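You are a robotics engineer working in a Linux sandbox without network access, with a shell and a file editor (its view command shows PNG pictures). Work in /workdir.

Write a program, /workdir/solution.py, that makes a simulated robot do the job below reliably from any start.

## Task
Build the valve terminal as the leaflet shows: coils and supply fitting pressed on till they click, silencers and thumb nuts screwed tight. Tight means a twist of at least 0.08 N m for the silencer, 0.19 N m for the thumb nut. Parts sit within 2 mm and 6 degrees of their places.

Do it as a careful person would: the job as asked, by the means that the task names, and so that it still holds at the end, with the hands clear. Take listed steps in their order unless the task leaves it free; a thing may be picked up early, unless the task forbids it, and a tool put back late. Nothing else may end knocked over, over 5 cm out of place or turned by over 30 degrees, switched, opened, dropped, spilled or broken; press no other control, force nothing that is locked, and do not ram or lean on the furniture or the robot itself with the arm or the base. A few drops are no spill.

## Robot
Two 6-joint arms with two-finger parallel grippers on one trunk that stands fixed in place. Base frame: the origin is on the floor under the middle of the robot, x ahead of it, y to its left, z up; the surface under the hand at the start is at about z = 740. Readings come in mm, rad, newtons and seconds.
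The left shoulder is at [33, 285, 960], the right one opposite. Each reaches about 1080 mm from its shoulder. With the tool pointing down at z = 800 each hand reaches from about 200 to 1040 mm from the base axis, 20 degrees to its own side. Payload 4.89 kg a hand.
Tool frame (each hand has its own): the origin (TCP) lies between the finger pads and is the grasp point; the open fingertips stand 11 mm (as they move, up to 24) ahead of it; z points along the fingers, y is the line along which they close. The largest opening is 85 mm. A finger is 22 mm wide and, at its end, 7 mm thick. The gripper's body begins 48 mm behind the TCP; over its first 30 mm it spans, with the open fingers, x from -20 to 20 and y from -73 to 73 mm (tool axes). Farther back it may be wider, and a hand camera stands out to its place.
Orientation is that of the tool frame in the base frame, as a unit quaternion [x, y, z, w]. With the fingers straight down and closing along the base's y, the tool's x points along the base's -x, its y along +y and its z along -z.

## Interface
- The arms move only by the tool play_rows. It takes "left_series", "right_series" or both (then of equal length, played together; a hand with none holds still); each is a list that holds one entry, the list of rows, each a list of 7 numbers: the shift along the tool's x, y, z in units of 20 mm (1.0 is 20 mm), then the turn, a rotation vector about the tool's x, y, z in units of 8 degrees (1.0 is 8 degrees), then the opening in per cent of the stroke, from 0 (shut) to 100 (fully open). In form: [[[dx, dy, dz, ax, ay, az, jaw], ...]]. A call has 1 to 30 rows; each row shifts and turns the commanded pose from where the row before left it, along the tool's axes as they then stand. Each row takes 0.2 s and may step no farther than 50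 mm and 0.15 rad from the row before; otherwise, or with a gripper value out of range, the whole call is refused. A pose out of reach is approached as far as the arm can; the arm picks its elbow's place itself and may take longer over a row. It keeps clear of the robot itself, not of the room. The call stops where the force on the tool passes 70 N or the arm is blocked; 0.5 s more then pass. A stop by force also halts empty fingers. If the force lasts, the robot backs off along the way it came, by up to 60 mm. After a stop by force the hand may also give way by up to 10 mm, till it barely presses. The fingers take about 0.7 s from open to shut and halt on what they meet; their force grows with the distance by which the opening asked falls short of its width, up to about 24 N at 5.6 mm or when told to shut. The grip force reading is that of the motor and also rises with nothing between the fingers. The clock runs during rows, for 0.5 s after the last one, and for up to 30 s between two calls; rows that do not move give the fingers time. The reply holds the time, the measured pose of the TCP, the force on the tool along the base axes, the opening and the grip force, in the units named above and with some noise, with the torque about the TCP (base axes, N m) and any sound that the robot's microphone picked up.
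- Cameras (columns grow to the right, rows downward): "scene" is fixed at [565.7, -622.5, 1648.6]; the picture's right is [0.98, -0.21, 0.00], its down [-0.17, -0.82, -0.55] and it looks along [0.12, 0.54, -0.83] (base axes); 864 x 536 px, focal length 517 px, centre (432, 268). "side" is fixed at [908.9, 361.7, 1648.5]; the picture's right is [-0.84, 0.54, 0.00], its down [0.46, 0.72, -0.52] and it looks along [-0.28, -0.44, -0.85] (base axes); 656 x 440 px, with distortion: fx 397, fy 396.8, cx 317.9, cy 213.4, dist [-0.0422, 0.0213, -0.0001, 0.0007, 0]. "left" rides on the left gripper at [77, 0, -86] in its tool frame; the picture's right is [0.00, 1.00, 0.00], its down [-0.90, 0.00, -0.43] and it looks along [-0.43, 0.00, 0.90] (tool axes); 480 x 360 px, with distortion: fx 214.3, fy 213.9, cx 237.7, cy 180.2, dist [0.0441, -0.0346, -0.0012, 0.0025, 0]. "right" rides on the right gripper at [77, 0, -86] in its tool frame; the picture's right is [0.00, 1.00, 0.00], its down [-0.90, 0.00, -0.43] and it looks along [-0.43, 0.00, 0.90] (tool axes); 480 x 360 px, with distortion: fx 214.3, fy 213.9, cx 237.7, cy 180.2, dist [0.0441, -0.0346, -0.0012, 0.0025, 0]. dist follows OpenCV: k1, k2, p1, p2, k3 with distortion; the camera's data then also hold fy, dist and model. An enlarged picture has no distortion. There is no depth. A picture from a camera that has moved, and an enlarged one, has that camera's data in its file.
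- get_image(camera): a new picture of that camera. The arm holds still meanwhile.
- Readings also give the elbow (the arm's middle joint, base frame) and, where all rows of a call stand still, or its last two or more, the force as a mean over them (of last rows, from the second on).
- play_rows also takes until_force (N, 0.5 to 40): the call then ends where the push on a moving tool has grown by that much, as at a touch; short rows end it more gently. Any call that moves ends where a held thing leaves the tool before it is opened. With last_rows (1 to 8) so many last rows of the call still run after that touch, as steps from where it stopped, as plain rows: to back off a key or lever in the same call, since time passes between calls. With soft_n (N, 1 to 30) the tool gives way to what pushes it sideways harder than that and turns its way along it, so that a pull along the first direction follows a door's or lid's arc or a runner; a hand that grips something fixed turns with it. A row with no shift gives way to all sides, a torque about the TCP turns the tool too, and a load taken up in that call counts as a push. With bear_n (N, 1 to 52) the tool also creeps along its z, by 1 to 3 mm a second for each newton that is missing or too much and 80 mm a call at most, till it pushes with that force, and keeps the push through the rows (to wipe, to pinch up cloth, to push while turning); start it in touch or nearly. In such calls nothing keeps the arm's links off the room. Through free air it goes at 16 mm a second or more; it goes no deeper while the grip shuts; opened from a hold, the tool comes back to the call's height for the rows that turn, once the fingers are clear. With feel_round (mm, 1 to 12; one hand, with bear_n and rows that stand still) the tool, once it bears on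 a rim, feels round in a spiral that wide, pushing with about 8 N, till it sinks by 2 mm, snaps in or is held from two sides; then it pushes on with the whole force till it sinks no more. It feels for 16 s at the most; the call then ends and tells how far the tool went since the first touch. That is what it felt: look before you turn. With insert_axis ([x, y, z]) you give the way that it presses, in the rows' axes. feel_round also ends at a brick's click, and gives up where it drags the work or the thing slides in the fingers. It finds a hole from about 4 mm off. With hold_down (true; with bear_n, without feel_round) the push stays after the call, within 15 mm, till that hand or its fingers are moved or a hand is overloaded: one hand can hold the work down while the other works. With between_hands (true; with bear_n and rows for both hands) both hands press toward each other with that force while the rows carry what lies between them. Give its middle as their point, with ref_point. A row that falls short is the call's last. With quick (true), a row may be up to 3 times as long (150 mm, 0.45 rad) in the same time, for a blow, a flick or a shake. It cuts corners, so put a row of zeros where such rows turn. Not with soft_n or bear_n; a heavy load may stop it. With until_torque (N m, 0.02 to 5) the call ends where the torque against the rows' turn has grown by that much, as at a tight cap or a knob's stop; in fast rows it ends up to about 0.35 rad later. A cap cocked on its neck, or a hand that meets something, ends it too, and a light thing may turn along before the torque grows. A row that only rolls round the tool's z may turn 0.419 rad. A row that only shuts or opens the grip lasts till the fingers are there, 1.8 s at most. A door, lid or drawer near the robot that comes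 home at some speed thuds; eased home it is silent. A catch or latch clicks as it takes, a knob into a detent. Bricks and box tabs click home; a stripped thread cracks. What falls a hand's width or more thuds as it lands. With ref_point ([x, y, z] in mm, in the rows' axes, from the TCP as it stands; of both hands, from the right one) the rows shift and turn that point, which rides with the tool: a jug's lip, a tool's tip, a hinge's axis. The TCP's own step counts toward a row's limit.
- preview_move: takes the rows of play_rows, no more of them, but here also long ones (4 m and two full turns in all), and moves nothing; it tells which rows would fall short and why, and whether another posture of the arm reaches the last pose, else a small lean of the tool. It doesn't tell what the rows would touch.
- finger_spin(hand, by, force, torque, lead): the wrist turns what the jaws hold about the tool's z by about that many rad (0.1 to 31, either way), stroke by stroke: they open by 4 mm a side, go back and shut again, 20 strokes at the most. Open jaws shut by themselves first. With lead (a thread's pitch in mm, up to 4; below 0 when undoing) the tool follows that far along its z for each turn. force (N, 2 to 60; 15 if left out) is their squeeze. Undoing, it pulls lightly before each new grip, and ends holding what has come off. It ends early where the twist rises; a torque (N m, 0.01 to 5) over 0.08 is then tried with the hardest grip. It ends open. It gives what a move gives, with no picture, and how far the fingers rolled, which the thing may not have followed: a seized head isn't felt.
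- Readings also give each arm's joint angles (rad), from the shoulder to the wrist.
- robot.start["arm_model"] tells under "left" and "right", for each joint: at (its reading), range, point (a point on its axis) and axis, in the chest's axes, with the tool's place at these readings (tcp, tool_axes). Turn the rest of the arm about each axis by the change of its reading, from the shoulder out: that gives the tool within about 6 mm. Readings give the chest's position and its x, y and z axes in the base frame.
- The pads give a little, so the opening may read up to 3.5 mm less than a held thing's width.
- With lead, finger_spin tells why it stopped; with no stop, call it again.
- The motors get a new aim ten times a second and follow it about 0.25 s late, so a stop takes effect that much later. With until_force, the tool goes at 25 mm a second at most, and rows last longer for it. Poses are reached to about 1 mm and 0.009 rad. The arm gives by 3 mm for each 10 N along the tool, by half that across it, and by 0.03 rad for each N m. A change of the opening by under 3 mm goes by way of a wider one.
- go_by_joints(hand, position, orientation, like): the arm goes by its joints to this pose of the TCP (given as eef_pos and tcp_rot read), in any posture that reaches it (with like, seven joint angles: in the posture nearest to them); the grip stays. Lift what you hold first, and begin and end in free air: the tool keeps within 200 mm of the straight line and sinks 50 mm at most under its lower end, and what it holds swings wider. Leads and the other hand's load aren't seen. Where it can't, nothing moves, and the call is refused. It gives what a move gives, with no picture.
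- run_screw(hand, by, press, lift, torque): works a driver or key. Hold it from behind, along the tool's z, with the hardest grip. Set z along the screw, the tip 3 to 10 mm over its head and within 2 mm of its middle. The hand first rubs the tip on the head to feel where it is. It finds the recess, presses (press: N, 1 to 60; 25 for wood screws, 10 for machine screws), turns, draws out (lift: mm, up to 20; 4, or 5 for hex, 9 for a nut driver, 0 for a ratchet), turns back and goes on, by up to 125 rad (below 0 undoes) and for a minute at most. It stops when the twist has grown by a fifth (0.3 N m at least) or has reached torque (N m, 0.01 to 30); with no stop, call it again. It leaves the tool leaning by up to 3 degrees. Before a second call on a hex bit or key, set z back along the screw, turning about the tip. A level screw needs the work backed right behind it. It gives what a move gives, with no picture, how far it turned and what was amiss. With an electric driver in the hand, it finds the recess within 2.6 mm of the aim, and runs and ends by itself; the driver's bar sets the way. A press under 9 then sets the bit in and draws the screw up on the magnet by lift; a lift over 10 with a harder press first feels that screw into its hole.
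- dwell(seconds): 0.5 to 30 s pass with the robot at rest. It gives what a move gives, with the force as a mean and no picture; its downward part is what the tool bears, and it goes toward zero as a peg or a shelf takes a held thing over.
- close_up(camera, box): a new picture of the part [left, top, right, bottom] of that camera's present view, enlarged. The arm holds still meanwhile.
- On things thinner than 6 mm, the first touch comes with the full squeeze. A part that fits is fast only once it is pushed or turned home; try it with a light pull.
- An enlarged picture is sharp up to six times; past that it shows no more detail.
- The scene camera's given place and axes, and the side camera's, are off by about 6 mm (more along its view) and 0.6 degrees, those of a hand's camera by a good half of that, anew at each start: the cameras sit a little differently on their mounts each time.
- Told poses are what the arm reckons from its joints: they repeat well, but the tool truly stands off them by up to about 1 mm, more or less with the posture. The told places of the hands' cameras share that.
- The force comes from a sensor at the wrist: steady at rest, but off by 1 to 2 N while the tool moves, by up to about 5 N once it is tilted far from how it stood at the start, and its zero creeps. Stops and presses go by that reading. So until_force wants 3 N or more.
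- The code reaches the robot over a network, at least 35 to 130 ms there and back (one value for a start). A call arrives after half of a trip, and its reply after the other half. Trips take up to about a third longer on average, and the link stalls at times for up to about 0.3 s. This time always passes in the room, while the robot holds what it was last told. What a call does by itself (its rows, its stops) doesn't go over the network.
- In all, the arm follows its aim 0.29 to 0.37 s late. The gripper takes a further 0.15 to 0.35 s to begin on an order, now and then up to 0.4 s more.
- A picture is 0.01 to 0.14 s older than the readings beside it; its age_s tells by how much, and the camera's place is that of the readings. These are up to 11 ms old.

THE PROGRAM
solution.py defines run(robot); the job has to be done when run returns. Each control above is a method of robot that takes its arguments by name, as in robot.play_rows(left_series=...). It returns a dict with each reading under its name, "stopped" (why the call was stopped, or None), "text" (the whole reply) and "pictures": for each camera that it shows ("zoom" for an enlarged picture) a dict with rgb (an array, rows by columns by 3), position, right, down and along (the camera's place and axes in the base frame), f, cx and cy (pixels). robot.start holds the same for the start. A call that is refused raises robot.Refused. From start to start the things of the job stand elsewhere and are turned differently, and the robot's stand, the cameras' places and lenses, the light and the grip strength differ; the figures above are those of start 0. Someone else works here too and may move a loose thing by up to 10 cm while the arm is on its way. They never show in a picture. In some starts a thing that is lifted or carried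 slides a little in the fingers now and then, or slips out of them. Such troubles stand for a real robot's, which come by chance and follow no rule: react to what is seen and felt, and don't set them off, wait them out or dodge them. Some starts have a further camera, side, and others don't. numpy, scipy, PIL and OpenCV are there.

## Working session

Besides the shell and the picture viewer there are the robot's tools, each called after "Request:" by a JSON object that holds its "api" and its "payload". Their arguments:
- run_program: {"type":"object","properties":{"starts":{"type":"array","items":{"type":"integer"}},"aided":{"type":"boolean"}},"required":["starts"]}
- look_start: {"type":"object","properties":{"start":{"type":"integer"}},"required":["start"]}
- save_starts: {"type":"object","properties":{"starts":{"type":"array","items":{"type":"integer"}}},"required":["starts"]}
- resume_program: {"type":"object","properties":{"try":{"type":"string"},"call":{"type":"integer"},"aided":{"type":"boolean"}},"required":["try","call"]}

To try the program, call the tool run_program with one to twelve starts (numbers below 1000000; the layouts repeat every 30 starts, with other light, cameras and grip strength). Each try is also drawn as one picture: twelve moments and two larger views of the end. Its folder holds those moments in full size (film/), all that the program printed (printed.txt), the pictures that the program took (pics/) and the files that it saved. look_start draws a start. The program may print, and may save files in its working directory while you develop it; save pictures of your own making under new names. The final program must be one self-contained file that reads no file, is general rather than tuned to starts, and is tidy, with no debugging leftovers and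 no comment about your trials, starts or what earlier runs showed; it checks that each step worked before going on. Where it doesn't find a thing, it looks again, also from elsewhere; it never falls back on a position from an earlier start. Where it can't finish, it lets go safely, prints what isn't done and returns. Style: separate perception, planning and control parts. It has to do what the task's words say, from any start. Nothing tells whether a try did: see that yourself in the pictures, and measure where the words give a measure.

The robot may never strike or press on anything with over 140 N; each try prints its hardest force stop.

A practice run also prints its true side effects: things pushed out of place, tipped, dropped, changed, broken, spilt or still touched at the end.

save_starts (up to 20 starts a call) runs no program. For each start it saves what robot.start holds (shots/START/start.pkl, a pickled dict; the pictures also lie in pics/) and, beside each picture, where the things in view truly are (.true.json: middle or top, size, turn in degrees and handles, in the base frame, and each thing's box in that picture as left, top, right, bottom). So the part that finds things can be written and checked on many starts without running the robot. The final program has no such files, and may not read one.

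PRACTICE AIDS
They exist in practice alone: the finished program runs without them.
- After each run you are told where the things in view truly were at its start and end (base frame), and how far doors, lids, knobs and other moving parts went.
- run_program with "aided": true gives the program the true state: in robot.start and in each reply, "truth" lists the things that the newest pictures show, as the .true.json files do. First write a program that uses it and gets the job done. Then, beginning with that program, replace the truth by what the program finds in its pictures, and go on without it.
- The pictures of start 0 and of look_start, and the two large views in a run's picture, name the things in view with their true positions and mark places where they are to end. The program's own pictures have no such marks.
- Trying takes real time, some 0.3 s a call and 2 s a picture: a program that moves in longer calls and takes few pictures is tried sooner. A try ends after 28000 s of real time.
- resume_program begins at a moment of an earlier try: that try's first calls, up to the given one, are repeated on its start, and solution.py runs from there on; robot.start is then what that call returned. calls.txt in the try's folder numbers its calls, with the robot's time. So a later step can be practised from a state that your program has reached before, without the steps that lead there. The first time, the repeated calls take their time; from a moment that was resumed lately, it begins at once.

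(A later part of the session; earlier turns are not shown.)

```bash
cd /workdir; cat dev/src/3b_calib.py dev/src/3c_find.py
```

```text
@dataclass
class Camera:
    """What is learnt about a hand's camera: its true mount, its colour cast and the bench's brightness in it."""
    mount: np.ndarray = field(default_factory=CAMERA_MOUNT.copy)
    tint: np.ndarray = field(default_factory=lambda: np.ones(3))
    level: float = 140.0

    def balance(self, view, points):
        """Takes the commonest colour at these points as the bench's grey."""
        u, v = np.int32(view.project(points[view.shows(points)])).T
        colours = np.float32(cv2.blur(view.rgb, (3, 3))[v, u]) + 0.01
        light = colours.mean(1)
        self.level = float(np.percentile(light, 60))
        usual = np.abs(light - self.level) < 0.15 * self.level
        self.tint = np.median(colours[usual] / light[usual, None], axis=0)


def calibrate(camera, views, manifold, pad_view, others=()):
    """Finds the camera's mount from views of the manifold and of the pads. Returns the manifold's pose and a score."""
    poses = [fit(MANIFOLD, manifold, [view], (20, 20, 10, 0.01, 0.01, 0.05), (12, 8, 4, 2, 1), others)[0]
             for view in views]
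    pad_body, scales = pads(pad_view.opening), np.tile([1, 1, 1, 0.002, 0.002, 0.002], 2)
    for pad_reach in (None, 3, 1.2, 0.8):
        found = [(view, match_edges(view, visible_outline(view, MANIFOLD, pose, others), pose, 0.8), None)
                 for view, pose in zip(views, poses)]
        if pad_reach:
            outline = pad_body.outline(camera.mount[:3, 3])
            tips = outline.points[:, 2] > tip_reach(pad_view.opening) - 8
            matches = match_edges(pad_view, Outline(*(a[tips] for a in outline)), pad_view.tool, pad_reach)
            found.append((pad_view, matches._replace(strength=2 * matches.strength), pad_view.tool))
        mount = camera.mount

        def errors(x):
            camera.mount, pose = moved(mount, (x * scales)[:6]), moved(manifold, (x * scales)[6:])
            edges = [m.strength * misfit(view, m, pose if fixed is None else fixed) for view, m, fixed in found]
            return np.concatenate([*edges, 0.05 * x, [0.5 * (pose[2, 3] - MANIFOLD_HEIGHT - BENCH_Z)]])

        x = least_squares(errors, np.zeros(12), loss="soft_l1", f_scale=0.6, max_nfev=25).x
        camera.mount, manifold = moved(mount, (x * scales)[:6]), moved(manifold, (x * scales)[6:])
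        poses = [manifold] * len(views)
    score = fit(MANIFOLD, manifold, views, reaches=(1,), others=others)[1]
    return shift(*manifold[:3, 3]) @ turn("z", heading(manifold[:3, 0])), score


def blobs(view, paint, z, areas):
    """The middles, at height z, of the patches of that paint whose area in mm2 lies in the given range."""
    mask = np.uint8(likeness(cv2.blur(view.colours, (3, 3)))[paint] > 0.5)
    _, _, stats, middles = cv2.connectedComponentsWithStats(mask)
    points = view.at_height(middles, z)
    across, down = view.at_height(middles + (1, 0), z) - points, view.at_height(middles + (0, 1), z) - points
    area = stats[:, cv2.CC_STAT_AREA] * norm(np.cross(across, down))
    wanted = (area > areas[0]) & (area < areas[1]) & (np.arange(len(area)) > 0)
    return points[wanted][view.shows(points[wanted])]


def find_manifold(view):
    """Its pose from the two black end blocks, or None."""
    height, best = BENCH_Z + MANIFOLD_HEIGHT, (None, 0.4)
    for a, b in itertools.permutations(blobs(view, BLACK, height, (2500, 16000)), 2):
        if abs(norm(a - b) - 239) < 35:
            guess = shift(*(a + b) / 2) @ turn("z", heading(a - b) - 90) @ shift(-6)
            found = fit(MANIFOLD, guess, [view], (30, 30, 8, 0.01, 0.01, 1), (20, 12, 8, 4, 3, 2))
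            best = max(best, found, key=lambda result: result[1])
    return best[0]


# Shares of an outline that have to be found.
SURE, LIKELY, POSSIBLE = 0.6, 0.45, 0.3

Spot = namedtuple("Spot", "size view pixel point")


@dataclass(eq=False)
class Part:
    """known: the pose holds; otherwise it is only where the part last was. seated: it is built in.
    fast: it is clicked or screwed in, or lies under a later part."""
    kind: Kind
    pose: np.ndarray
    score: float = 0.0
    known: bool = True
    fast: bool = False
    seated: bool = False

    @property
    def sure(self):
        return self.score > self.kind.sure

    @property
    def merit(self):
        """The score, less a little for poses that show no more than the part's plain sides."""
        return self.score + 0.04 * self.pose[2, 2]

    def update(self, seen):
        self.pose, self.score, self.known, self.seated = seen.pose, seen.score, True, False

    @property
    def placed(self):
        return Placed(self.kind.body, self.pose)

    @property
    def middle(self):
        return apply(self.pose, self.kind.body.middle)

    def hides(self, points, eye):
        rays = unit(points - eye) @ self.pose[:3, :3]
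        return np.isfinite(self.kind.body.cast(apply(inverse(self.pose), eye), rays, -4)[0]).all()


def disc(radius):
    size = 2 * max(1, round(radius)) + 1
    return cv2.getStructuringElement(cv2.MORPH_ELLIPSE, (size, size))


def gradients(colours):
    """The contrast at each pixel and the direction, from 0 to pi, across its edge."""
    dx, dy = (cv2.Sobel(colours, -1, *order, scale=0.25) for order in ((1, 0), (0, 1)))
    xx, yy, xy = (np.mean(a * b, axis=2) for a, b in ((dx, dx), (dy, dy), (dx, dy)))
    return np.sqrt(xx + yy), np.arctan2(2 * xy, xx - yy) / 2 % np.pi


@lru_cache(maxsize=4)
def template(body, eye):
    """Some points of the outline between unlike paints."""
    outline = body.outline(np.array(eye))
    chosen = np.flatnonzero(outline.behind != outline.ahead)
    return Outline(*(a[chosen[::1 + len(chosen) // 120]] for a in outline))


class Patch:
    """The piece of a view round a point, at grain mm a pixel, made ready for trying many poses."""

    DIRECTIONS = 16

    def __init__(self, view, point, radius, grain=1.0):
        self.view, self.maps = view, {}
        self.zoom, self.side = apply(inverse(view.pose), point)[2] / view.f / grain, int(2 * radius / grain)
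        self.origin = self.side / 2 - self.zoom * view.project(point)
        matrix, size = np.c_[self.zoom * np.eye(2), self.origin], (self.side, self.side)
        colours = cv2.GaussianBlur(view.colours, (0, 0), 0.3 / self.zoom)
        colours = cv2.warpAffine(colours, matrix, size, borderMode=cv2.BORDER_REPLICATE)
        self.unseen = cv2.warpAffine(np.ones(view.size[::-1], np.uint8), matrix, size) == 0
        contrast, self.direction = gradients(colours)
        self.strength, self.likes = edge_strength(contrast), likeness(colours)

    def blind_to(self, things):
        """The patch with the edges of these things wiped out."""
        for body, pose in things:
            points = apply(pose, body.outline(apply(inverse(pose), self.view.eye)).points)
            for pixel in np.round(self.view.project(points) * self.zoom + self.origin).astype(int).tolist():
                cv2.circle(self.strength, pixel, 2, 0, -1)
        return self

    def suitability(self, behind, ahead, direction):
        """How well each pixel, or one close to it, suits an edge of that direction between these paints."""
        if (behind, ahead, direction) not in self.maps:
            angle = 2 * np.pi * direction / self.DIRECTIONS
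            step = np.round(1.8 * np.array([np.sin(angle), np.cos(angle)])).astype(int)
            suits = agreement(lambda paints, side: np.roll(self.likes[paints[0]], -side * step, (0, 1)).reshape(1, -1),
                              np.array([behind]), np.array([ahead])).reshape(self.strength.shape)
            value = np.float32(self.strength * suits * ramp(np.abs(np.cos(self.direction - float(angle))), 0.85, 0.96))
            spread = np.maximum(cv2.dilate(value, np.ones((3, 3))), 0.8 * cv2.dilate(value, disc(2)))
            spread[self.unseen] = 0.3
            self.maps[behind, ahead, direction] = spread
        return self.maps[behind, ahead, direction]

    def best_shift(self, body, pose, shifts):
        """The score and the pose for the one of the shifts that suits the picture best."""
        view = self.view
        outline = template(body, tuple(np.round(apply(inverse(pose), view.eye))))
        points = apply(pose, outline.points)
        pixels = view.project(points)
        across = view.project(points + 0.1 * outline.sideways @ pose[:3, :3].T) - pixels
        direction = np.round(np.arctan2(across[:, 1], across[:, 0]) * self.DIRECTIONS / (2 * np.pi)) % self.DIRECTIONS
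        places = np.round(pixels * self.zoom + self.origin).astype(int) @ (1, self.side)
        slides = (view.project(points.mean(0) + shifts) - view.project(points.mean(0))) * self.zoom
        slides = np.round(slides).astype(int) @ (1, self.side)
        sorts = np.c_[outline.behind, outline.ahead, direction].astype(int).tolist()
        scores = sum(self.suitability(*sort).take(place + slides, mode="clip") for sort, place in zip(sorts, places))
        return scores.max() / len(places), shift(*shifts[scores.argmax()]) @ pose


def bench_under(manifold):
    return shift(*manifold[:2, 3], BENCH_Z) @ turn("z", heading(manifold[:3, 0]))


def find_leaflet(view, bench):
    """The pose of the leaflet behind the manifold, or None."""
    middle = bench @ shift(215, 0, 1)
    patch = Patch(view, apply(middle @ LEAFLET_LEAN, LEAFLET.middle), 600, 2.0)
    shifts = grid(np.arange(-10, 11, 5), np.arange(-30, 31, 5), [0])
    tries = [patch.best_shift(LEAFLET, middle @ shift(x, y) @ turn("z", yaw) @ LEAFLET_LEAN, shifts)
             for x, y, yaw in grid(range(-50, 51, 25), range(-120, 121, 60), range(-15, 16, 3))]
    pose, score = max((fit(LEAFLET, pose, [view], reaches=(8, 5, 3))
                       for _, pose in sorted(tries, key=lambda t: -t[0])[:3]), key=lambda result: result[1])
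    return pose if score > LIKELY else None


def read_valve_order(views, leaflet):
    """The valves' paints from station 1 on, from a view of each of the two panels; None if they aren't clear."""
    likes = 0
    for view, places in zip(views, LEAFLET_VALVES):
        points = np.c_[places, np.zeros(4)][:, None] + grid(range(-3, 4), range(-2, 3), [0])
        colours = cv2.remap(view.colours, np.float32(view.project(apply(leaflet, points))), None, cv2.INTER_LINEAR)
        likes = likes + likeness(colours).mean(2)
    ranked = sorted((likes[order, range(4)].sum(), order) for order in set(itertools.permutations((BLUE, BLUE, RED, GOLD))))
    return ranked[-1][1] if ranked[-1][0] > ranked[-2][0] + 0.4 else None


def best_views(views, spot, count=3):
    """The nearest views of the spot, from the camera that saw it."""
    showing = [view for view in views if view.camera is spot.view.camera and view.shows(spot.point[None], border=-10)[0]]
    return sorted(showing, key=lambda view: norm(spot.point - view.eye))[:count]


def in_sight(part, views, others):
    """The shares of the part that the views show, added up."""
    return sum(view.shows(apply(part.pose, part.kind.body.skin[::5]), others).mean() for view in views)


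def settled(part, eye):
    """The pose, on the same line of sight, in which the part lies flat on the bench; None if it is far from that."""
    body, middle = part.kind.body, part.middle
    pose = variants(part.kind, part.pose)[0]
    axis = np.abs(pose[2, :3]).argmax()
    up = pose[:3, axis] * np.sign(pose[2, axis])
    pose = swing(up, UP, middle) @ pose
    gap = apply(pose, body.skin)[:, 2].min() - BENCH_Z
    if angle_between(up, UP) > 25 or abs(gap) > 8:
        return None
    return shift(*(middle - eye) * gap / (eye - middle)[2]) @ pose


def gap_between(a, b):
    """The distance from one placed thing to another, or infinity if they are far apart."""
    if norm(apply(a.pose, a.body.middle) - apply(b.pose, b.body.middle)) > a.body.radius + b.body.radius:
        return np.inf
    return b.body.distance(apply(inverse(b.pose) @ a.pose, a.body.skin)).min()


def floats(thing, others):
    """From 0 for a thing that touches the bench or one of the others to 1 for one that plainly hangs in the air."""
    gap = apply(thing.pose, thing.body.skin)[:, 2].min() - BENCH_Z
    for other in others:
        gap = min(gap, gap_between(thing, other)) if gap > 3 else gap
    return ramp(gap, 3, 7)


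def share_found(body, pose, views, others, choose):
    """The share that is found of the points which choose picks from an outline."""
    hits = [np.zeros(1)]
    for view in views:
        outline = visible_outline(view, body, pose, others)
        chosen = choose(outline)
        if chosen.sum() > 2:
            hits.append(on_edge(view, match_edges(view, Outline(*(a[chosen] for a in outline)), pose, 1), pose))
    return np.concatenate(hits).mean()


def true_way_up(nut, views, others):
    """A thumb nut looks much alike either way up, but the rim of its hub shows only when it is upside down."""
    turned = Part(THUMB_NUTS, nut.pose @ shift(0, 0, 9) @ turn("y", 180) @ shift(0, 0, -9))
    flat = settled(turned, views[0].eye)
    turned.pose, turned.score = fit(NUT, turned.pose if flat is None else flat, views, others=others)
    upright, inverted = sorted((nut, turned), key=lambda part: tilt(part.pose))
    hub = share_found(NUT, inverted.pose, views, others, lambda outline: np.abs(norm(outline.points[:, :2]) - 6) < 1)
    return inverted if inverted.score + 2 * hub > upright.score + 0.2 else upright


def refine(kind, pose, views, others, reaches=(4, 2, 1, 0.6)):
    """The part as it fits best near that pose: flat on the bench, as level as it is, or else tipped.
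    Any two long lines suit the bar's sides, so its ends have to show as well."""
    def fitted(start, slack, steps):
        there, score = fit(kind.body, start, views, slack, steps, others)
        if kind is CLAMP_BAR:
            ends = share_found(BAR, there, views, others, lambda outline: np.abs(outline.sideways[:, 1]) > 0.5)
            score = (score + ends) / 2
        return Part(kind, there, score * (1 - 0.2 * floats(Placed(kind.body, there), others)))

    level = fitted(pose, FLAT, reaches)
    if level.score < 0.15:
        return level
    small, one_eyed = kind.body.radius < 28, all(norm(view.eye - views[0].eye) < 20 for view in views)
    tipped = fitted(level.pose, FREE, reaches)
    sunk = apply(tipped.pose, kind.body.skin)[:, 2].min() < BENCH_Z - 3
    choices = [(0.0, level), (-1.0 if sunk else -0.08 if small and one_eyed else 0.02, tipped)]
    plainer = [(0.08 if small else 0.0, settled(tipped, views[0].eye))]
    across = tipped.pose[:3, 0]
    if kind is CLAMP_BAR and abs(across[2]) < 0.35 and not sunk:
        plainer.append((0.1, swing(across, across * (1, 1, 0), tipped.middle) @ tipped.pose))
    choices += [(favour, fitted(plain, FLAT, reaches[-3:])) for favour, plain in plainer if plain is not None]
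    _, part = max(choices, key=lambda choice: choice[0] + choice[1].score)
    if kind is THUMB_NUTS and abs(part.pose[2, 2]) > 0.9:
        part = true_way_up(part, views, others)
    part.score *= min(1.0, in_sight(part, views, others) / 0.6)
    return part


def verify(kind, pose, views, others):
    """Like refine, for a part that should be just there: looks wider only if it doesn't show."""
    close = Part(kind, *fit(kind.body, pose, views, FLAT, (2, 1, 0.6), others))
    return close if close.sure else max(close, refine(kind, pose, views, others), key=lambda part: part.score)


def matching_poses(patch, body, frame, rest):
    """(score, pose), best first, for the body lying in that way on the frame's xy plane and covering its origin."""
    centred = rest.turn @ shift(*-body.middle)
    x, y, _ = np.abs(apply(centred, body.corners)).max(0) + 6
    shifts = grid(np.arange(-x, x, 2.5), np.arange(-y, y, 2.5), [0])
    spins = [frame @ turn("z", yaw) for yaw in spaced(0, rest.period, np.degrees(5 / body.radius))]
    return sorted((patch.best_shift(body, spun @ centred, shifts @ spun[:3, :3].T) for spun in spins),
                  key=lambda match: -match[0])


def paint_amounts(spot):
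    return (Patch(spot.view, spot.point, 18).likes > 0.5).sum((1, 2))


def recognise(spot, views, kinds, others):
    """The part at rest on the bench that best explains the spot, or None."""
    amounts, views, best = paint_amounts(spot), best_views(views, spot), None
    for kind in sorted(kinds, key=lambda k: (k.paint == METAL, -amounts[k.paint], k.body.radius)):
        if amounts[kind.paint] < 25:
            continue
        body = kind.body
        patch = Patch(spot.view, spot.point, 2 * body.radius + 15)
        for rest in kind.rests:
            point = spot.view.at_height(spot.pixel, apply(resting(body, rest), body.middle)[2])[0]
            for score, pose in matching_poses(patch, body, shift(*point), rest)[:2]:
                if score > max(0.35, best.score - 0.15 if best else 0):
                    part = refine(kind, pose, views, others)
                    best = part if not best or part.merit > best.merit + 0.01 else best
            if best and best.score > best.kind.sure + 0.18:
                break
        if best and best.sure:
            break
    return best


def aspects(kind):
    """Ways of lying that together show the part from every side that can face up."""
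    for pitch in range(0, round(max(tilt(rest.turn) for rest in kind.rests)) + 19, 18):
        for spin in spaced(0, kind.rests[0].period, 20 / max(np.sin(np.radians(pitch)), 0.01)) if pitch <= 180 else ():
            rest = Rest(turn("y", pitch) @ turn("z", spin - 10))
            if np.ptp(apply(rest.turn, kind.body.corners)[:, 2]) < 150:
                yield rest


def recognise_tumbled(spot, views, kind, others):
    """The part, turned in any way and at any height, that best explains the spot in two views, or None."""
    body, toward = kind.body, unit(spot.view.eye - spot.point)
    second = [view for view in best_views(views, spot) if view is not spot.view]
    if not second:
        return None
    twins = [thing for thing in others if thing.body is body]
    patch, check = (Patch(view, spot.point, 2 * body.radius + 30).blind_to(twins) for view in (spot.view, second[0]))
    frame, depths = shift(*spot.point) @ swing(UP, toward), np.outer(np.arange(-30, 60, 3), toward)
    matches = sorted((match for rest in aspects(kind) for match in matching_poses(patch, body, frame, rest)[:3]),
                     key=lambda match: -match[0])[:60]
    checked = sorted(((score, *check.best_shift(body, pose, depths)) for score, pose in matches),
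                     key=lambda match: -match[0] - match[1])[:8]
    parts = [refine(kind, fit(body, pose, views, FREE, (5, 3), others)[0], views, others) for _, _, pose in checked]
    return max((part for part in parts if not clashes(part, others, spot.view.eye)),
               key=lambda part: part.merit, default=None)


def silhouette(view, things):
    mask = np.zeros(view.size[::-1], np.uint8)
    for body, pose in things:
        for low, high in zip(body.low - 1.5, body.high + 1.5):
            points = apply(pose, grid(*(np.linspace(a, b, 2 + int((b - a) / 40)) for a, b in zip(low, high))))
            points = points[apply(inverse(view.pose), points)[:, 2] > 20]
            if len(points) > 2:
                cv2.fillConvexPoly(mask, cv2.convexHull(np.int32(np.round(view.project(points)))), 1)
    return cv2.dilate(mask, disc(2)) > 0


def pixels_per_mm(view):
    return view.f / norm(view.at_height(view.size / 2, BENCH_Z)[0] - view.eye)


def spots_in(view, mask, smallest, things=()):
    """The middles of the mask's patches, each with a point a little above the bench or the things."""
    scale, spots = pixels_per_mm(view), []
    depth = cv2.distanceTransform(np.pad(mask, 1), cv2.DIST_L2, 3)[1:-1, 1:-1].copy() / np.float32(scale)
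    while depth.max() > smallest:
        _, size, _, pixel = cv2.minMaxLoc(depth)
        cv2.circle(depth, pixel, round(24 * scale), 0, -1)
        ray = unit(view.at_height(pixel, BENCH_Z) - view.eye)
        point = view.at_height(pixel, 10 + max(BENCH_Z, view.eye[2] + ray[0, 2] * first_hits(view.eye, ray, things)[0][0]))
        if view.shows(point)[0]:
            spots.append(Spot(size, view, np.array(pixel, float), point[0]))
    return spots


def bench_spots(view, things):
    """Spots amid edges that belong to none of the things."""
    scale = pixels_per_mm(view)
    contrast, _ = gradients(cv2.GaussianBlur(view.colours, (0, 0), 0.5 * scale))
    edges = (contrast * max(1, scale / 1.5) > 0.05) & ~silhouette(view, things)
    return spots_in(view, cv2.morphologyEx(np.uint8(edges), cv2.MORPH_CLOSE, disc(9 * scale)), 3)


def miscoloured_spots(view, things):
    """Spots where the things don't show the paint that they have there."""
    rows, columns = np.mgrid[:view.size[1]:2, :view.size[0]:2]
    rays = unit(view.at_height(np.c_[columns.ravel(), rows.ravel()], BENCH_Z) - view.eye)
    paint = np.reshape([first_hits(view.eye, some, things)[1] for some in np.split(rays, len(rows))], rows.shape)
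    odd = (likeness(view.colours)[paint % VAGUE, rows, columns] < 0.3) & (paint != VAGUE)
    odd = cv2.morphologyEx(np.uint8(odd), cv2.MORPH_OPEN, np.ones((2, 2)))
    odd = cv2.resize(cv2.morphologyEx(odd, cv2.MORPH_CLOSE, disc(2)), tuple(view.size), interpolation=cv2.INTER_NEAREST)
    return spots_in(view, odd, 2.2, things)


def worthwhile(spots, bench):
    """Those of the spots that lie in the work area, the largest first."""
    return sorted((spot for spot in spots if WORK_AREA.distance(apply(inverse(bench), [spot.point]))[0] < 0),
                  key=lambda spot: -spot.size)


def clashes(part, things, eye):
    """Whether the sighting lies inside the bench or the things, or is one of them seen at a wrong distance."""
    body, sight = part.kind.body, unit(part.middle - eye)
    skin = apply(part.pose, 0.6 * body.skin + 0.4 * body.middle)
    offsets = [apply(thing.pose, body.middle) - part.middle for thing in things if thing.body is body]
    return (skin[:, 2].min() < BENCH_Z - 3 or any(norm(np.cross(offset, sight)) < 8 for offset in offsets) or
            any(np.mean(thing.body.distance(apply(inverse(thing.pose), skin)) < 0) > 0.3 for thing in things))


def find_parts(views, wanted, known, bench):
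    """Looks on the bench for the wanted kinds (one entry for each part) where the known things don't explain the
    views. Returns the best sightings, no more of a kind than are wanted."""
    kinds, counts, sightings, found = {kind.name: kind for kind in wanted}, Counter(k.name for k in wanted), [], []
    for spot in worthwhile([spot for view in views for spot in bench_spots(view, known)], bench):
        eye, sure = spot.view.eye, [part for part in found if part.sure]
        margin = 0.08 if spot.size > 6 else 0.0
        open_names = counts - Counter(part.kind.name for part in found if part.score > part.kind.sure + margin)
        covering = [part for part, _ in sightings if part.hides(spot.point[None], eye)]
        if not open_names or len(covering) > 2 or any(part in sure for part in covering):
            continue
        seen = recognise(spot, views, [kinds[name] for name in open_names], known + [part.placed for part in sure])
        if seen and seen.score > LIKELY:
            sightings, found = sorted([*sightings, (seen, eye)], key=lambda s: s[0].kind.sure - s[0].score), []
            for part, eye in sightings:
                if (sum(other.kind is part.kind for other in found) < counts[part.kind.name] and
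                        not clashes(part, known + [other.placed for other in found], eye)):
                    found.append(part)
    return found


def find_stray(views, kind, guesses, known, bench):
    """The likeliest sighting of a part: at one of the guessed poses, at rest on the bench, or lying on or against
    the known things."""
    def sightings():
        yield from (refine(kind, pose, views, known, (6, 4, 2, 1, 0.6)) for pose in guesses)
        yield from find_parts(views, [kind], known, bench)
        plain = [thing for thing in known if thing.body is not LEAFLET]
        spots = [spot for view in views for spot in bench_spots(view, known) + miscoloured_spots(view, plain)]
        spots = [spot for spot in worthwhile(spots, bench) if paint_amounts(spot)[kind.paint] >= 15]
        yield from (recognise_tumbled(spot, views, kind, known) for spot in spots[:5])

    best = Part(kind, guesses[0])
    for seen in sightings() if views else ():
        if seen and seen.score > best.score and not clashes(seen, known, views[0].eye):
            best = seen
        if best.score > kind.sure + 0.05:
            break
    return best


def measure_hold(body, hold, view):
    """The pose of a held part in the tool's frame, and whether that can be relied on. Its depth is left as it was
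    unless it has plainly slid. Of a faint part the picture tells only how far it has moved across the sight,
    and of the bar nothing along its length."""
    views, reaches = [view.from_the_hand()], (3, 1.5, 0.8, 0.5)
    steady, steady_score = fit(body, hold, views, (3, 1, 0.1, 0.02, 0.02, 0.03), reaches)
    guesses = [shift(x, 0, z) @ turn("y", pitch) @ hold for x, z in ((0, 0), (5, 0), (-5, 0), (0, 5))
               for pitch in (0, -12, 12)]
    slid, slid_score = max((fit(body, guess, views, (8, 1, 4, 0.03, 0.3, 0.05), (5, *reaches)) for guess in guesses),
                           key=lambda result: result[1])
    lead = max(0.1 - 0.06 * norm(apply(steady, body.middle) - apply(hold, body.middle)), -0.01)
    pose, score = (slid, slid_score) if slid_score > steady_score + lead else (steady, steady_score)
    if body is BAR:
        pose = pose @ shift(0, apply(inverse(pose), hold[:3, 3])[1])
    if score > SURE + 0.05:
        return pose, True
    before, after = apply(hold, body.middle), apply(pose, body.middle)
    if score > POSSIBLE and norm(np.cross(after - before, unit(before - views[0].eye))) > 1.6:
        return pose, False
    return fit(body, hold, views, (1, 0.5, 0.01, 0.001, 0.001, 0.03), reaches)[0], True
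```

```bash
cd /workdir; cat dev/src/4a_reach.py dev/src/4b_plan.py dev/src/5_control.py
```

```text
# ======================================================================
# PLANNING
# ======================================================================

Posture = namedtuple("Posture", "wrist forward sideways forearm_end stretch roll")


class Kinematics:
    """One arm with its elbow up: where its wrist is for a pose of the tool, and whether it reaches it."""

    def __init__(self, start, hand):
        model = start["arm_model"][hand]
        points, axes = np.array(model["point"]), np.array(model["axis"])
        self.base = np.array(start["chest position"]) + points[0]
        self.hand_length = (np.array(model["tcp"]) - points[5]) @ model["tool_axes"][2]
        self.wrist_length = abs((points[6] - points[5]) @ axes[5])
        self.offset = (points[5] - points[0]) @ axes[1]
        self.length = sum(norm(np.cross(points[b] - points[a], axes[1])) for a, b in ((1, 3), (3, 4)))
        self.roll_limit = np.degrees(model["range"][6][1])

    def posture(self, tool):
        wrist = tool[:3, 3] - self.hand_length * tool[:3, 2]
        out = wrist - self.base
        bearing = np.arctan2(out[1], out[0]) - np.arcsin(self.offset / np.hypot(out[0], out[1]))
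        c, s, (x, y, z) = np.cos(bearing), np.sin(bearing), tool[:3, 2]
        sideways, forward = np.array([-s, c, 0]), unit(np.array([-z * c, -z * s, x * c + y * s]))
        end = wrist - self.wrist_length * forward - self.offset * sideways
        roll = np.degrees(np.arctan2(forward @ tool[:3, 1], -forward @ tool[:3, 0]))
        return Posture(wrist, forward, sideways, end, norm(end - self.base), roll)

    def spare(self, tool):
        """How many mm of reach are left at that pose; below zero if it can't be reached."""
        posture = self.posture(tool)
        if abs(posture.roll) > self.roll_limit - 8 or abs(posture.sideways @ tool[:3, 2]) > 0.88:
            return -1.0
        return self.length - 3 - posture.stretch

    def pulled_in(self, tool):
        """The pose, moved level toward the shoulder as far as reach demands."""
        posture = self.posture(tool)
        out = posture.forearm_end - self.base
        excess = norm(out[:2]) - np.sqrt((self.length - 2) ** 2 - out[2] ** 2)
        return shift(*(-max(0.0, excess) * unit(out[:2]))) @ tool

    def between(self, start, end, share):
        """A pose on the straight way, with the wrist rolling through the range that it has."""
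        z = unit((1 - share) * start[:3, 2] + share * end[:3, 2])
        tool = make_pose((1 - share) * start[:3, 3] + share * end[:3, 3], np.c_[z, z, z])
        forward = self.posture(tool).forward
        tool[:3, :3] = np.c_[-forward, np.cross(forward, z), z]
        return tool @ turn("z", (1 - share) * self.posture(start).roll + share * self.posture(end).roll)

    def line(self, start, end, stride, degrees=7.0):
        """Poses from start to end, at most stride mm and so many degrees apart."""
        a, b = self.posture(start), self.posture(end)
        lean = angle_between(start[:3, 2], end[:3, 2])
        twist = b.roll - a.roll - wrapped(heading(b.sideways) - heading(a.sideways))
        count = int(max(norm(end[:3, 3] - start[:3, 3]) / stride, np.hypot(lean, twist) / degrees)) + 1
        return [self.between(start, end, (i + 1) / count) for i in range(count - 1)] + [end]


class Relief:
    """How high things stand over each square mm round the manifold."""

    SIZE = np.array([850, 1400])

    def __init__(self, bench, things, ground=None):
        self.corner = bench[:2, 3] - (350, 700)
        self.maps = {0: np.full(self.SIZE, BENCH_Z, np.float32) if ground is None else ground.maps[0].copy()}
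        for body, pose in things:
            for solid in body.solids:
                self.add(Body([solid]), pose)

    def add(self, body, pose):
        corners = apply(pose, body.corners)[:, :2] - self.corner
        low, high = (np.int32(np.clip(bound, 0, self.SIZE)) for bound in (corners.min(0), corners.max(0) + 1))
        points = grid(*(np.arange(a, b) + 0.5 + c for a, b, c in zip(low, high, self.corner)), [BENCH_Z])
        eye = apply(pose, body.middle) + 1e5 * UP
        rays = unit(points - eye)
        tops = eye[2] + rays[:, 2] * body.cast(apply(inverse(pose), eye), rays @ pose[:3, :3])[0]
        window = self.maps[0][low[0]:high[0], low[1]:high[1]]
        window[:] = np.maximum(window, tops.reshape(window.shape))

    def headroom(self, points, margin):
        """How far the points stay above everything within margin mm of them."""
        if margin not in self.maps:
            self.maps[margin] = cv2.dilate(self.maps[0], disc(margin) if margin < 10 else np.ones((2 * margin + 1,) * 2))
        i, j = np.clip(points[:, :2] - self.corner, 0, self.SIZE - 1).astype(int).T
        return np.min(points[:, 2] - self.maps[margin][i, j])

    def clears(self, tool, opening, margin, above=-1.5):
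        """Whether the fingers and the hand keep off everything."""
        return (self.headroom(apply(tool, finger_points(round(opening))), margin) > above and
                self.headroom(apply(tool, HAND.skin), max(margin, 10)) > max(above, 4))

    def free_spots(self, bench):
        """Places on this workstation's bare bench, each with how far it is to the next thing."""
        room = cv2.distanceTransform(np.uint8(self.maps[0] < BENCH_Z + 1), cv2.DIST_L2, 3)
        points = apply(bench, grid(np.arange(-185, 150, 12), np.arange(-330, 380, 12), [0]))
        return points, room[tuple(np.int32(points[:, :2] - self.corner).T)]


class World:
    """What is known to be on the bench."""

    def __init__(self, manifold, leaflet):
        self.manifold, self.leaflet, self.bench, self.parts = manifold, leaflet, bench_under(manifold), []
        self.fixed = [Placed(MANIFOLD, manifold), *(Placed(body, self.bench) for body in (RACKS, MARKINGS, NEXT_STATION))]
        for pose in (leaflet, self.bench @ NEXT_LEAFLET):
            self.fixed += [Placed(LEAFLET, pose), Placed(LEAFLET_FOOT, pose @ inverse(LEAFLET_LEAN))]
        self.ground = Relief(self.bench, self.fixed)

    def take_in(self, seen):
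        """Takes a sighting for the nearest part of its kind that isn't known."""
        missing = [part for part in self.parts if part.kind is seen.kind and not part.known]
        min(missing, key=lambda part: norm(part.middle - seen.middle)).update(seen)

    def placed_parts(self, *but):
        return [part.placed for part in self.parts if part.known and part not in but]

    def things(self, *but):
        return self.fixed + self.placed_parts(*but)

    def relief(self, *but):
        return Relief(self.bench, self.placed_parts(*but), self.ground)


@lru_cache(maxsize=None)
def finger_points(opening):
    points = fingers(opening).skin
    return points[points[:, 2] > -47]


def reaches(kinematics, relief, tool, spare=0.0):
    """Whether the arm gets there with its wrist joints well clear of everything."""
    posture = kinematics.posture(tool)
    joints = np.array([posture.wrist, posture.wrist - kinematics.wrist_length * posture.forward, posture.forearm_end])
    own_side = tool[1, 3] * np.sign(kinematics.base[1]) > -250
    return own_side and kinematics.spare(tool) > spare and relief.headroom(joints, 50) > 65


def route(kinematics, relief, start, end, opening, load):
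    """Poses that lead up from start and across, with room to spare, to over end. load: points that ride along."""
    points = np.concatenate([finger_points(round(opening))[::3], load])

    def roomy(tool):
        return (apply(tool, points)[:, 2].min() > BENCH_Z + 46 and relief.headroom(apply(tool, points), 16) > 10 and
                relief.headroom(apply(tool, HAND.skin), 16) > 10 and reaches(kinematics, relief, tool, -2))

    for height in min(start[2, 3], end[2, 3]) + np.arange(0, 400, 12):
        over_start, over_end = (raised(pose, max(0, height - pose[2, 3])) for pose in (start, end))
        if all(roomy(kinematics.pulled_in(pose)) for pose in [over_start, *kinematics.line(over_start, over_end, 20)]):
            legs = [kinematics.line(start, over_start, 25), [over_start], kinematics.line(over_start, over_end, 40)]
            return [kinematics.pulled_in(pose) for leg in legs for pose in leg]
    return None


def viewpoint(kinematics, relief, target, distance, yaw, slant, aside=14):
    """A pose of the tool from which its camera sees the target past the fingers, as near as can be to that
    yaw and that slant from the vertical; aside is the angle between the tool and the line of sight."""
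    choices = itertools.product(range(-120, 121, 15), range(0, 43, 6), (0, 8))
    for more_yaw, more_slant, less_aside in sorted(choices, key=lambda c: abs(c[0]) / 3 + c[1] + 0.7 * c[2]):
        tool = pointing_down(yaw + more_yaw, slant + more_slant - aside + less_aside)
        sight = (tool @ turn("y", less_aside - aside))[:3, 2]
        tool[:3, 3] = target - distance * sight - tool[:3, :3] @ CAMERA_MOUNT[:3, 3]
        if reaches(kinematics, relief, tool, 3) and relief.clears(tool, FULL_OPENING, 16, 30):
            return tool
    return None


# pose: the part's once the fingers are shut, with the turn about its axis that the grasp is for.
# exact: the pads come down flat on the part; otherwise they turn it as they shut.
Grasp = namedtuple("Grasp", "pose tool width opening exact cost")
Transfer = namedtuple("Transfer", "arm grasp target final cost")


def tools_for(grip, pose, rough):
    """Poses of the tool for that grip, with their costs; rough ones are off its middle or shallow."""
    axis = pose[:3, :3] @ grip.axis
    along = unit(np.cross(axis, pose[:3, 2] if tilt(pose) < 30 else UP))
    frame = make_pose(apply(pose, grip.middle), np.c_[along, axis, np.cross(along, axis)])
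    offsets, bites = ((0, -6, 6), {grip.bite, min(grip.bite, 2.2)}) if rough else ((0,), (grip.bite,))
    for side, pitch, offset, bite in itertools.product((0, 180), range(-60, 61, 10), offsets, bites):
        pad_depth = 5 + 6 * (abs(np.sin(np.radians(pitch))) + np.cos(np.radians(pitch)))
        tool = frame @ shift(offset, 0, pad_depth - bite) @ pointing_down(side, pitch)
        if tilt(tool) > 118:
            cost = 0.4 * (180 - tilt(tool)) + 3 * abs(offset) + 5 * (grip.bite - bite)
            yield tool @ shift(0, 0, 11 - tip_reach(grip.width)), cost


def ways_to_shut(grip, pose, rough):
    """The part's poses once the fingers are shut, each with the mm of extra opening that it takes:
    for fingers that lean with the part, and for level ones."""
    axis = pose[:3, :3] @ grip.axis
    if abs(axis[2]) < 0.5 and (rough or grip.axis.max() == 1):
        yield pose, 0.0
    if rough and 0.15 < abs(axis[2]) < 0.8:
        yield swing(axis, axis * (1, 1, 0), apply(pose, grip.middle)) @ pose, 8 * abs(axis[2])


def grasps(kind, pose, relief, rough):
    """All grasps of a part at that pose for which the fingers have room."""
    for variant, (rank, grip) in itertools.product(variants(kind, pose), enumerate(kind.grips)):
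        for held, extra in ways_to_shut(grip, variant, rough):
            exact = not extra and grip.axis.max() == 1
            for tool, cost in tools_for(grip, held, rough):
                for crowding, (gap, margin) in enumerate(((7, 5), (5, 3), (3.5, 2), (2.5, 1))):
                    opening = min(FULL_OPENING, grip.width + extra + 2 * gap)
                    if relief.clears(tool, opening, margin) and relief.clears(tool, grip.width, margin):
                        cost += 4 * rank + 3 * crowding ** 2 + 20 * (not exact)
                        yield Grasp(held, tool, grip.width, opening, exact, cost)
                        break


def carried(grasp, target):
    """The pose of the tool when the grasped part is at the target."""
    return target @ inverse(grasp.pose) @ grasp.tool


def strain(kinematics, tool):
    """A cost for a stretched arm and a wrist that is rolled far."""
    return 6 * ramp(kinematics.spare(tool), 50, 0) + abs(kinematics.posture(tool).roll) / 60


def reachable_grasps(part, relief, arms, rough=False):
    """(cost, arm, grasp), best first; a grasp near to where the hand is now comes a little cheaper."""
    options = []
    for grasp, arm in itertools.product(grasps(part.kind, part.pose, relief, rough), arms):
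        if reaches(arm.kinematics, relief, grasp.tool) and arm.kinematics.spare(raised(grasp.tool, 25)) > 0:
            way = norm(grasp.tool[:2, 3] - arm.aim[:2, 3]) / 150 + norm(grasp.tool[:3, 0] - arm.aim[:3, 0]) * 2
            options.append((grasp.cost + strain(arm.kinematics, grasp.tool) + way, arm, grasp))
    return sorted(options, key=lambda option: option[0])


def plan_direct(part, goal, relief, arms, most_lean):
    """The best transfer that takes the part straight to its goal, or None."""
    best = None
    for cost, arm, grasp in reachable_grasps(part, relief, arms):
        lean = angle_between(grasp.tool[:3, 2], -grasp.pose[:3, 2])
        if lean > most_lean or (best and cost > best.cost):
            continue
        for target in variants(part.kind, goal):
            tool = carried(grasp, target)
            total = cost + strain(arm.kinematics, tool) + 0.3 * lean
            if best and total > best.cost or not reaches(arm.kinematics, relief, raised(tool, 45)):
                continue
            for crowding, margin in enumerate((5, 3, 1)):
                if all(relief.clears(tool, grasp.width + gap, margin) for gap in (0, 3)):
                    if not best or total + 2 * crowding < best.cost:
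                        best = Transfer(arm, grasp, target, True, total + 2 * crowding)
                    break
    return best


def relay_spots(part, goal, relief, arms, bench):
    """Free spots that the arm nearer to the goal reaches with ease, best first, each with a cost."""
    builder = min((arm.kinematics for arm in arms), key=lambda kinematics: norm(kinematics.base - goal[:3, 3]))
    points, room = relief.free_spots(bench)
    spare = np.array([builder.spare(shift(*point) @ raised(pointing_down(), 80)) for point in points])
    usable = (room > 24) & (spare > 0) & (points[:, 1] * np.sign(builder.base[1]) > -220)
    points, room = points[usable], room[usable]
    costs = 40 * ramp(room, 55, 24) + (norm(points - part.middle) + norm(points - goal[:3, 3])) / 60
    spots = []
    for index in np.argsort(costs):
        if all(norm(points[index] - spot) > 35 for spot, _ in spots):
            spots.append((points[index], costs[index]))
    return spots


def leads_to(grasp, target):
    """Whether the hand stays above the bench when it puts the part down like that."""
    tool = carried(grasp, target)
    return tilt(tool) > 118 and apply(tool, finger_points(round(grasp.width + 6)))[:, 2].min() > BENCH_Z - 1.5


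def can_be_raised(part, relief, arms):
    """Whether a hand can turn the part into a rest that is nearer to upright."""
    targets = [resting(part.kind.body, rest) for rest in part.kind.rests if tilt(rest.turn) < tilt(part.pose) - 30]
    return any(leads_to(grasp, target) and reaches(arm.kinematics, relief, raised(grasp.tool, 25), 30)
               for _, arm, grasp in reachable_grasps(part, relief, arms, rough=True) for target in targets)


def plan_relay(part, spots, relief, arms, is_handy):
    """A transfer to one of the spots: upright and handy if that can be done, else in a rest from which the next
    transfer can raise the part, else just as it hangs. None if there is none."""
    kind, body = part.kind, part.kind.body
    options = reachable_grasps(part, relief, arms, rough=True)
    rests = sorted((rest for rest in kind.rests if not rest.height), key=lambda rest: tilt(rest.turn))
    as_it_hangs = [Rest(make_pose((0, 0, 0), grasp.pose[:3, :3])) for _, _, grasp in options[:1]]
    for number, rest in enumerate(rests + as_it_hangs):
        turns = [resting(body, rest, yaw) for yaw in range(0, 360, 30)]

        @lru_cache(maxsize=None)
        def suits(spot_number, turn_number):
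            there = Part(kind, shift(*spots[spot_number][0][:2]) @ turns[turn_number])
            if relief.headroom(apply(there.pose, body.skin), 10) < -0.5:
                return False
            if number == 0:
                return bool(is_handy(there))
            return number == len(rests) or tilt(rest.turn) < 80 or can_be_raised(there, relief, arms)

        fitting = itertools.islice((option for option in options if leads_to(option[2], turns[0])), 40)
        for (cost, arm, grasp), (spot_number, (spot, _)) in sorted(
                itertools.product(fitting, enumerate(spots)), key=lambda option: option[0][0] + option[1][1][1]):
            targets = [shift(*spot[:2]) @ pose for pose in turns]
            for turn_number in np.argsort([strain(arm.kinematics, carried(grasp, target)) for target in targets]):
                tool = carried(grasp, targets[turn_number])
                if (reaches(arm.kinematics, relief, tool, 20) and relief.clears(tool, grasp.width + 6, 5) and
                        suits(spot_number, turn_number)):
                    return Transfer(arm, grasp, targets[turn_number], False, cost)
    return None


def can_slide(part, way, things):
    """Whether the part can be shifted by the vector way without running into the things."""
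    steps = [Placed(part.kind.body, shift(*share * way) @ part.pose) for share in np.linspace(0, 1, 8)]
    gaps = np.array([[gap_between(step, thing) for thing in things] for step in steps])
    return bool((gaps > np.minimum(gaps[0], 0) - 1.5).all())


def tools_on_top(part, bench):
    """Poses, best first, in which the shut fingertips rest on the part."""
    skin = apply(part.pose, part.kind.body.skin)
    top = make_pose((*part.middle[:2], skin[norm((skin - part.middle)[:, :2]) < 10, 2].max()), bench[:3, :3])
    leans, offsets = (sorted(grid(values, values), key=norm) for values in (range(-24, 25, 12), (-5, 0, 5)))
    for (pitch, roll), offset, yaw in itertools.product(leans, offsets, (0, 90, -90)):
        pose = top @ shift(*offset) @ turn("y", pitch) @ turn("x", roll) @ pointing_down(yaw)
        yield pose @ shift(0, 0, -tip_reach(0))


def plan_drag(part, world, arms):
    """A transfer in which shut fingertips drag the part to where it can be grasped, or None."""
    relief = world.relief(part)
    for length, angle in itertools.product((30, 50, 75), (0, 90, 180, 270, 45, 135, 225, 315)):
        direction = (world.bench @ turn("z", angle))[:3, 0]
        target = shift(*length * direction) @ part.pose
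        if not (can_slide(part, length * direction, world.things(part)) and
                reachable_grasps(Part(part.kind, shift(*-5 * direction) @ target), relief, arms)):
            continue
        for tool, arm in itertools.product(tools_on_top(part, world.bench), arms):
            way = (shift(*step * direction) @ tool for step in range(0, length + 1, 5))
            if all(relief.clears(pose, 0, 2) and reaches(arm.kinematics, relief, pose) for pose in way):
                return Transfer(arm, Grasp(part.pose, tool, 0, 0, False, 0), target, False, 0)
    return None


def plan_set_down(part, hold, arm, spots, relief):
    """Where to put a part that is held but can't be built in: upright if that can be done, else as it hangs."""
    axes = make_pose((0, 0, 0), part.pose[:3, :3])
    for way_up, (spot, _), yaw in itertools.product((swing(axes[:3, 2], UP) @ axes, axes), spots,
                                                    (0, 30, -30, 60, -60, 90, -90)):
        target = resting(part.kind.body, Rest(way_up), yaw, spot)
        tool = target @ inverse(hold)
        if (reaches(arm.kinematics, relief, tool, 20) and relief.clears(raised(tool, 2), arm.opening + 8, 5) and
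                relief.headroom(apply(target, part.kind.body.skin), 10) > -0.5):
            return target
    return None


# ======================================================================
# CONTROL
# ======================================================================

class Trouble(Exception):
    """A step didn't work as planned."""


class Lost(Exception):
    """The job can't be finished."""


class Arm:
    """One arm with its gripper and its camera."""

    def __init__(self, robot, hand):
        self.robot, self.hand, self.reply = robot, hand, robot.start
        self.kinematics, self.camera = Kinematics(robot.start, hand), Camera()
        self.lens = robot.start["pictures"][hand]
        self.aim, self.jaw, self.sounds = self.tool, FULL_OPENING, ""
        self.side = np.sign(self.kinematics.base[1])
        self.home = shift(450, 520 * self.side, 1050) @ pointing_down()

    @property
    def tool(self):
        axes = Rotation.from_quat(self.reply[f"{self.hand}_tcp_rot"]).as_matrix()
        return make_pose(self.reply[f"{self.hand}_eef_pos"], axes)

    @property
    def opening(self):
        return self.reply[f"{self.hand}_gripper_width"]

    @property
    def holding(self):
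        return self.jaw == 0 and self.opening > 2.5

    @property
    def held_back(self):
        return "force" in (self.reply["stopped"] or "")

    @property
    def clicked(self):
        return "snap" in self.sounds or "click" in self.sounds

    def note(self, reply):
        self.reply = reply
        self.sounds += "".join(line for line in reply["text"].splitlines() if line.startswith("heard"))

    def rows(self, poses):
        """The rows that take the aim through these poses."""
        rows, at = [], self.aim
        for pose in poses:
            step = step_between(at, pose)
            count = int(max(norm(step[:3]) / 48, norm(step[3:]) / 0.145)) + 1
            for _ in range(count):
                local = step.reshape(2, 3) @ at[:3, :3] / count
                rows.append([*(local[0] / 20).tolist(), *(np.degrees(local[1]) / 8).tolist(),
                             float(100 * self.jaw / FULL_OPENING)])
                at = moved(at, step / count)
        return rows

    def play(self, poses, **options):
        """Moves the aim through the poses. Returns why the move was stopped, or None."""
        rows = self.rows(poses)
        for first in range(0, len(rows), 30):
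            self.note(self.robot.play_rows(**{f"{self.hand}_series": [rows[first:first + 30]]}, **options))
            if self.reply["stopped"]:
                self.aim = self.tool
                return self.reply["stopped"]
        self.aim = poses[-1]
        return None

    def follow(self, poses, **options):
        """Moves through free air and comes to rest."""
        stopped = self.play([*poses, poses[-1]], **options)
        self.aim = self.tool
        error = step_between(self.tool, poses[-1])
        if stopped or norm(error[:3]) > 8 or norm(error[3:]) > 0.06:
            raise Trouble(f"the {self.hand} hand didn't get to its place ({stopped or 'it fell short'})")

    def go(self, pose, stride=40.0, **options):
        self.follow([self.kinematics.pulled_in(p) for p in self.kinematics.line(self.aim, pose, stride)], **options)

    def trim(self, pose):
        """Takes out what a move has left of the way to the pose."""
        for _ in range(3):
            error = step_between(self.tool, pose)
            if np.abs(error[:3]).max() < 0.6 and np.abs(error[3:]).max() < 0.006:
                break
            self.aim = self.tool
            self.play([pose, pose])
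        self.aim = self.tool

    def lift(self, height, **options):
        steps = [step for step in (4, 12, 25, 45, 70, 100) if step < height - 5] + [height]
        self.follow([self.kinematics.pulled_in(raised(self.aim, step)) for step in steps], **options)

    def lower(self, depth, force, stride=1.5):
        """Goes straight down by that much, or till the push has grown by that force. Tells whether it has."""
        steps = np.linspace(0, depth, int(abs(depth) / stride) + 2)[1:]
        return bool(self.play([raised(self.aim, -step) for step in steps], until_force=force))

    def set_jaw(self, opening):
        self.jaw = float(np.clip(opening, 0, FULL_OPENING))
        self.play([self.aim])

    def spin(self, angle, torque, pitch):
        """Screws in what is between the fingers. Returns the twist that stopped it, or 0."""
        self.note(self.robot.finger_spin(hand=self.hand, by=angle, force=20, torque=torque, lead=pitch))
        self.aim, self.jaw = self.tool, self.opening
        reason = self.reply["stopped"] or ""
        slipped = re.search(r"at about (\d+\.?\d*) N m", reason)
        return torque if "rose to the torque" in reason else float(slipped[1]) if slipped else 0.0

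    def photograph(self, points, margin=0.0):
        """An enlarged picture of the points and so many mm around them."""
        local = apply(inverse(self.tool @ self.camera.mount), points)
        depth = np.maximum(local[:, 2:], 20)
        pixels = local[:, :2] / depth * self.lens["f"] + (self.lens["cx"], self.lens["cy"])
        size, border = np.array(self.lens["rgb"].shape[1::-1]), margin * self.lens["f"] / depth
        low, high = np.clip((pixels - border).min(0), 0, size), np.clip((pixels + border).max(0), 0, size)
        half = size * max(1 / 6, *((high - low) / size)) / 2
        middle = np.clip((low + high) / 2, half, size - half)
        corners = [int(round(value)) for value in (*(middle - half), *(middle + half))]
        picture = self.robot.close_up(camera=self.hand, box=corners)["pictures"]["zoom"]
        return View(picture, self.tool, self.opening, self.camera)
```

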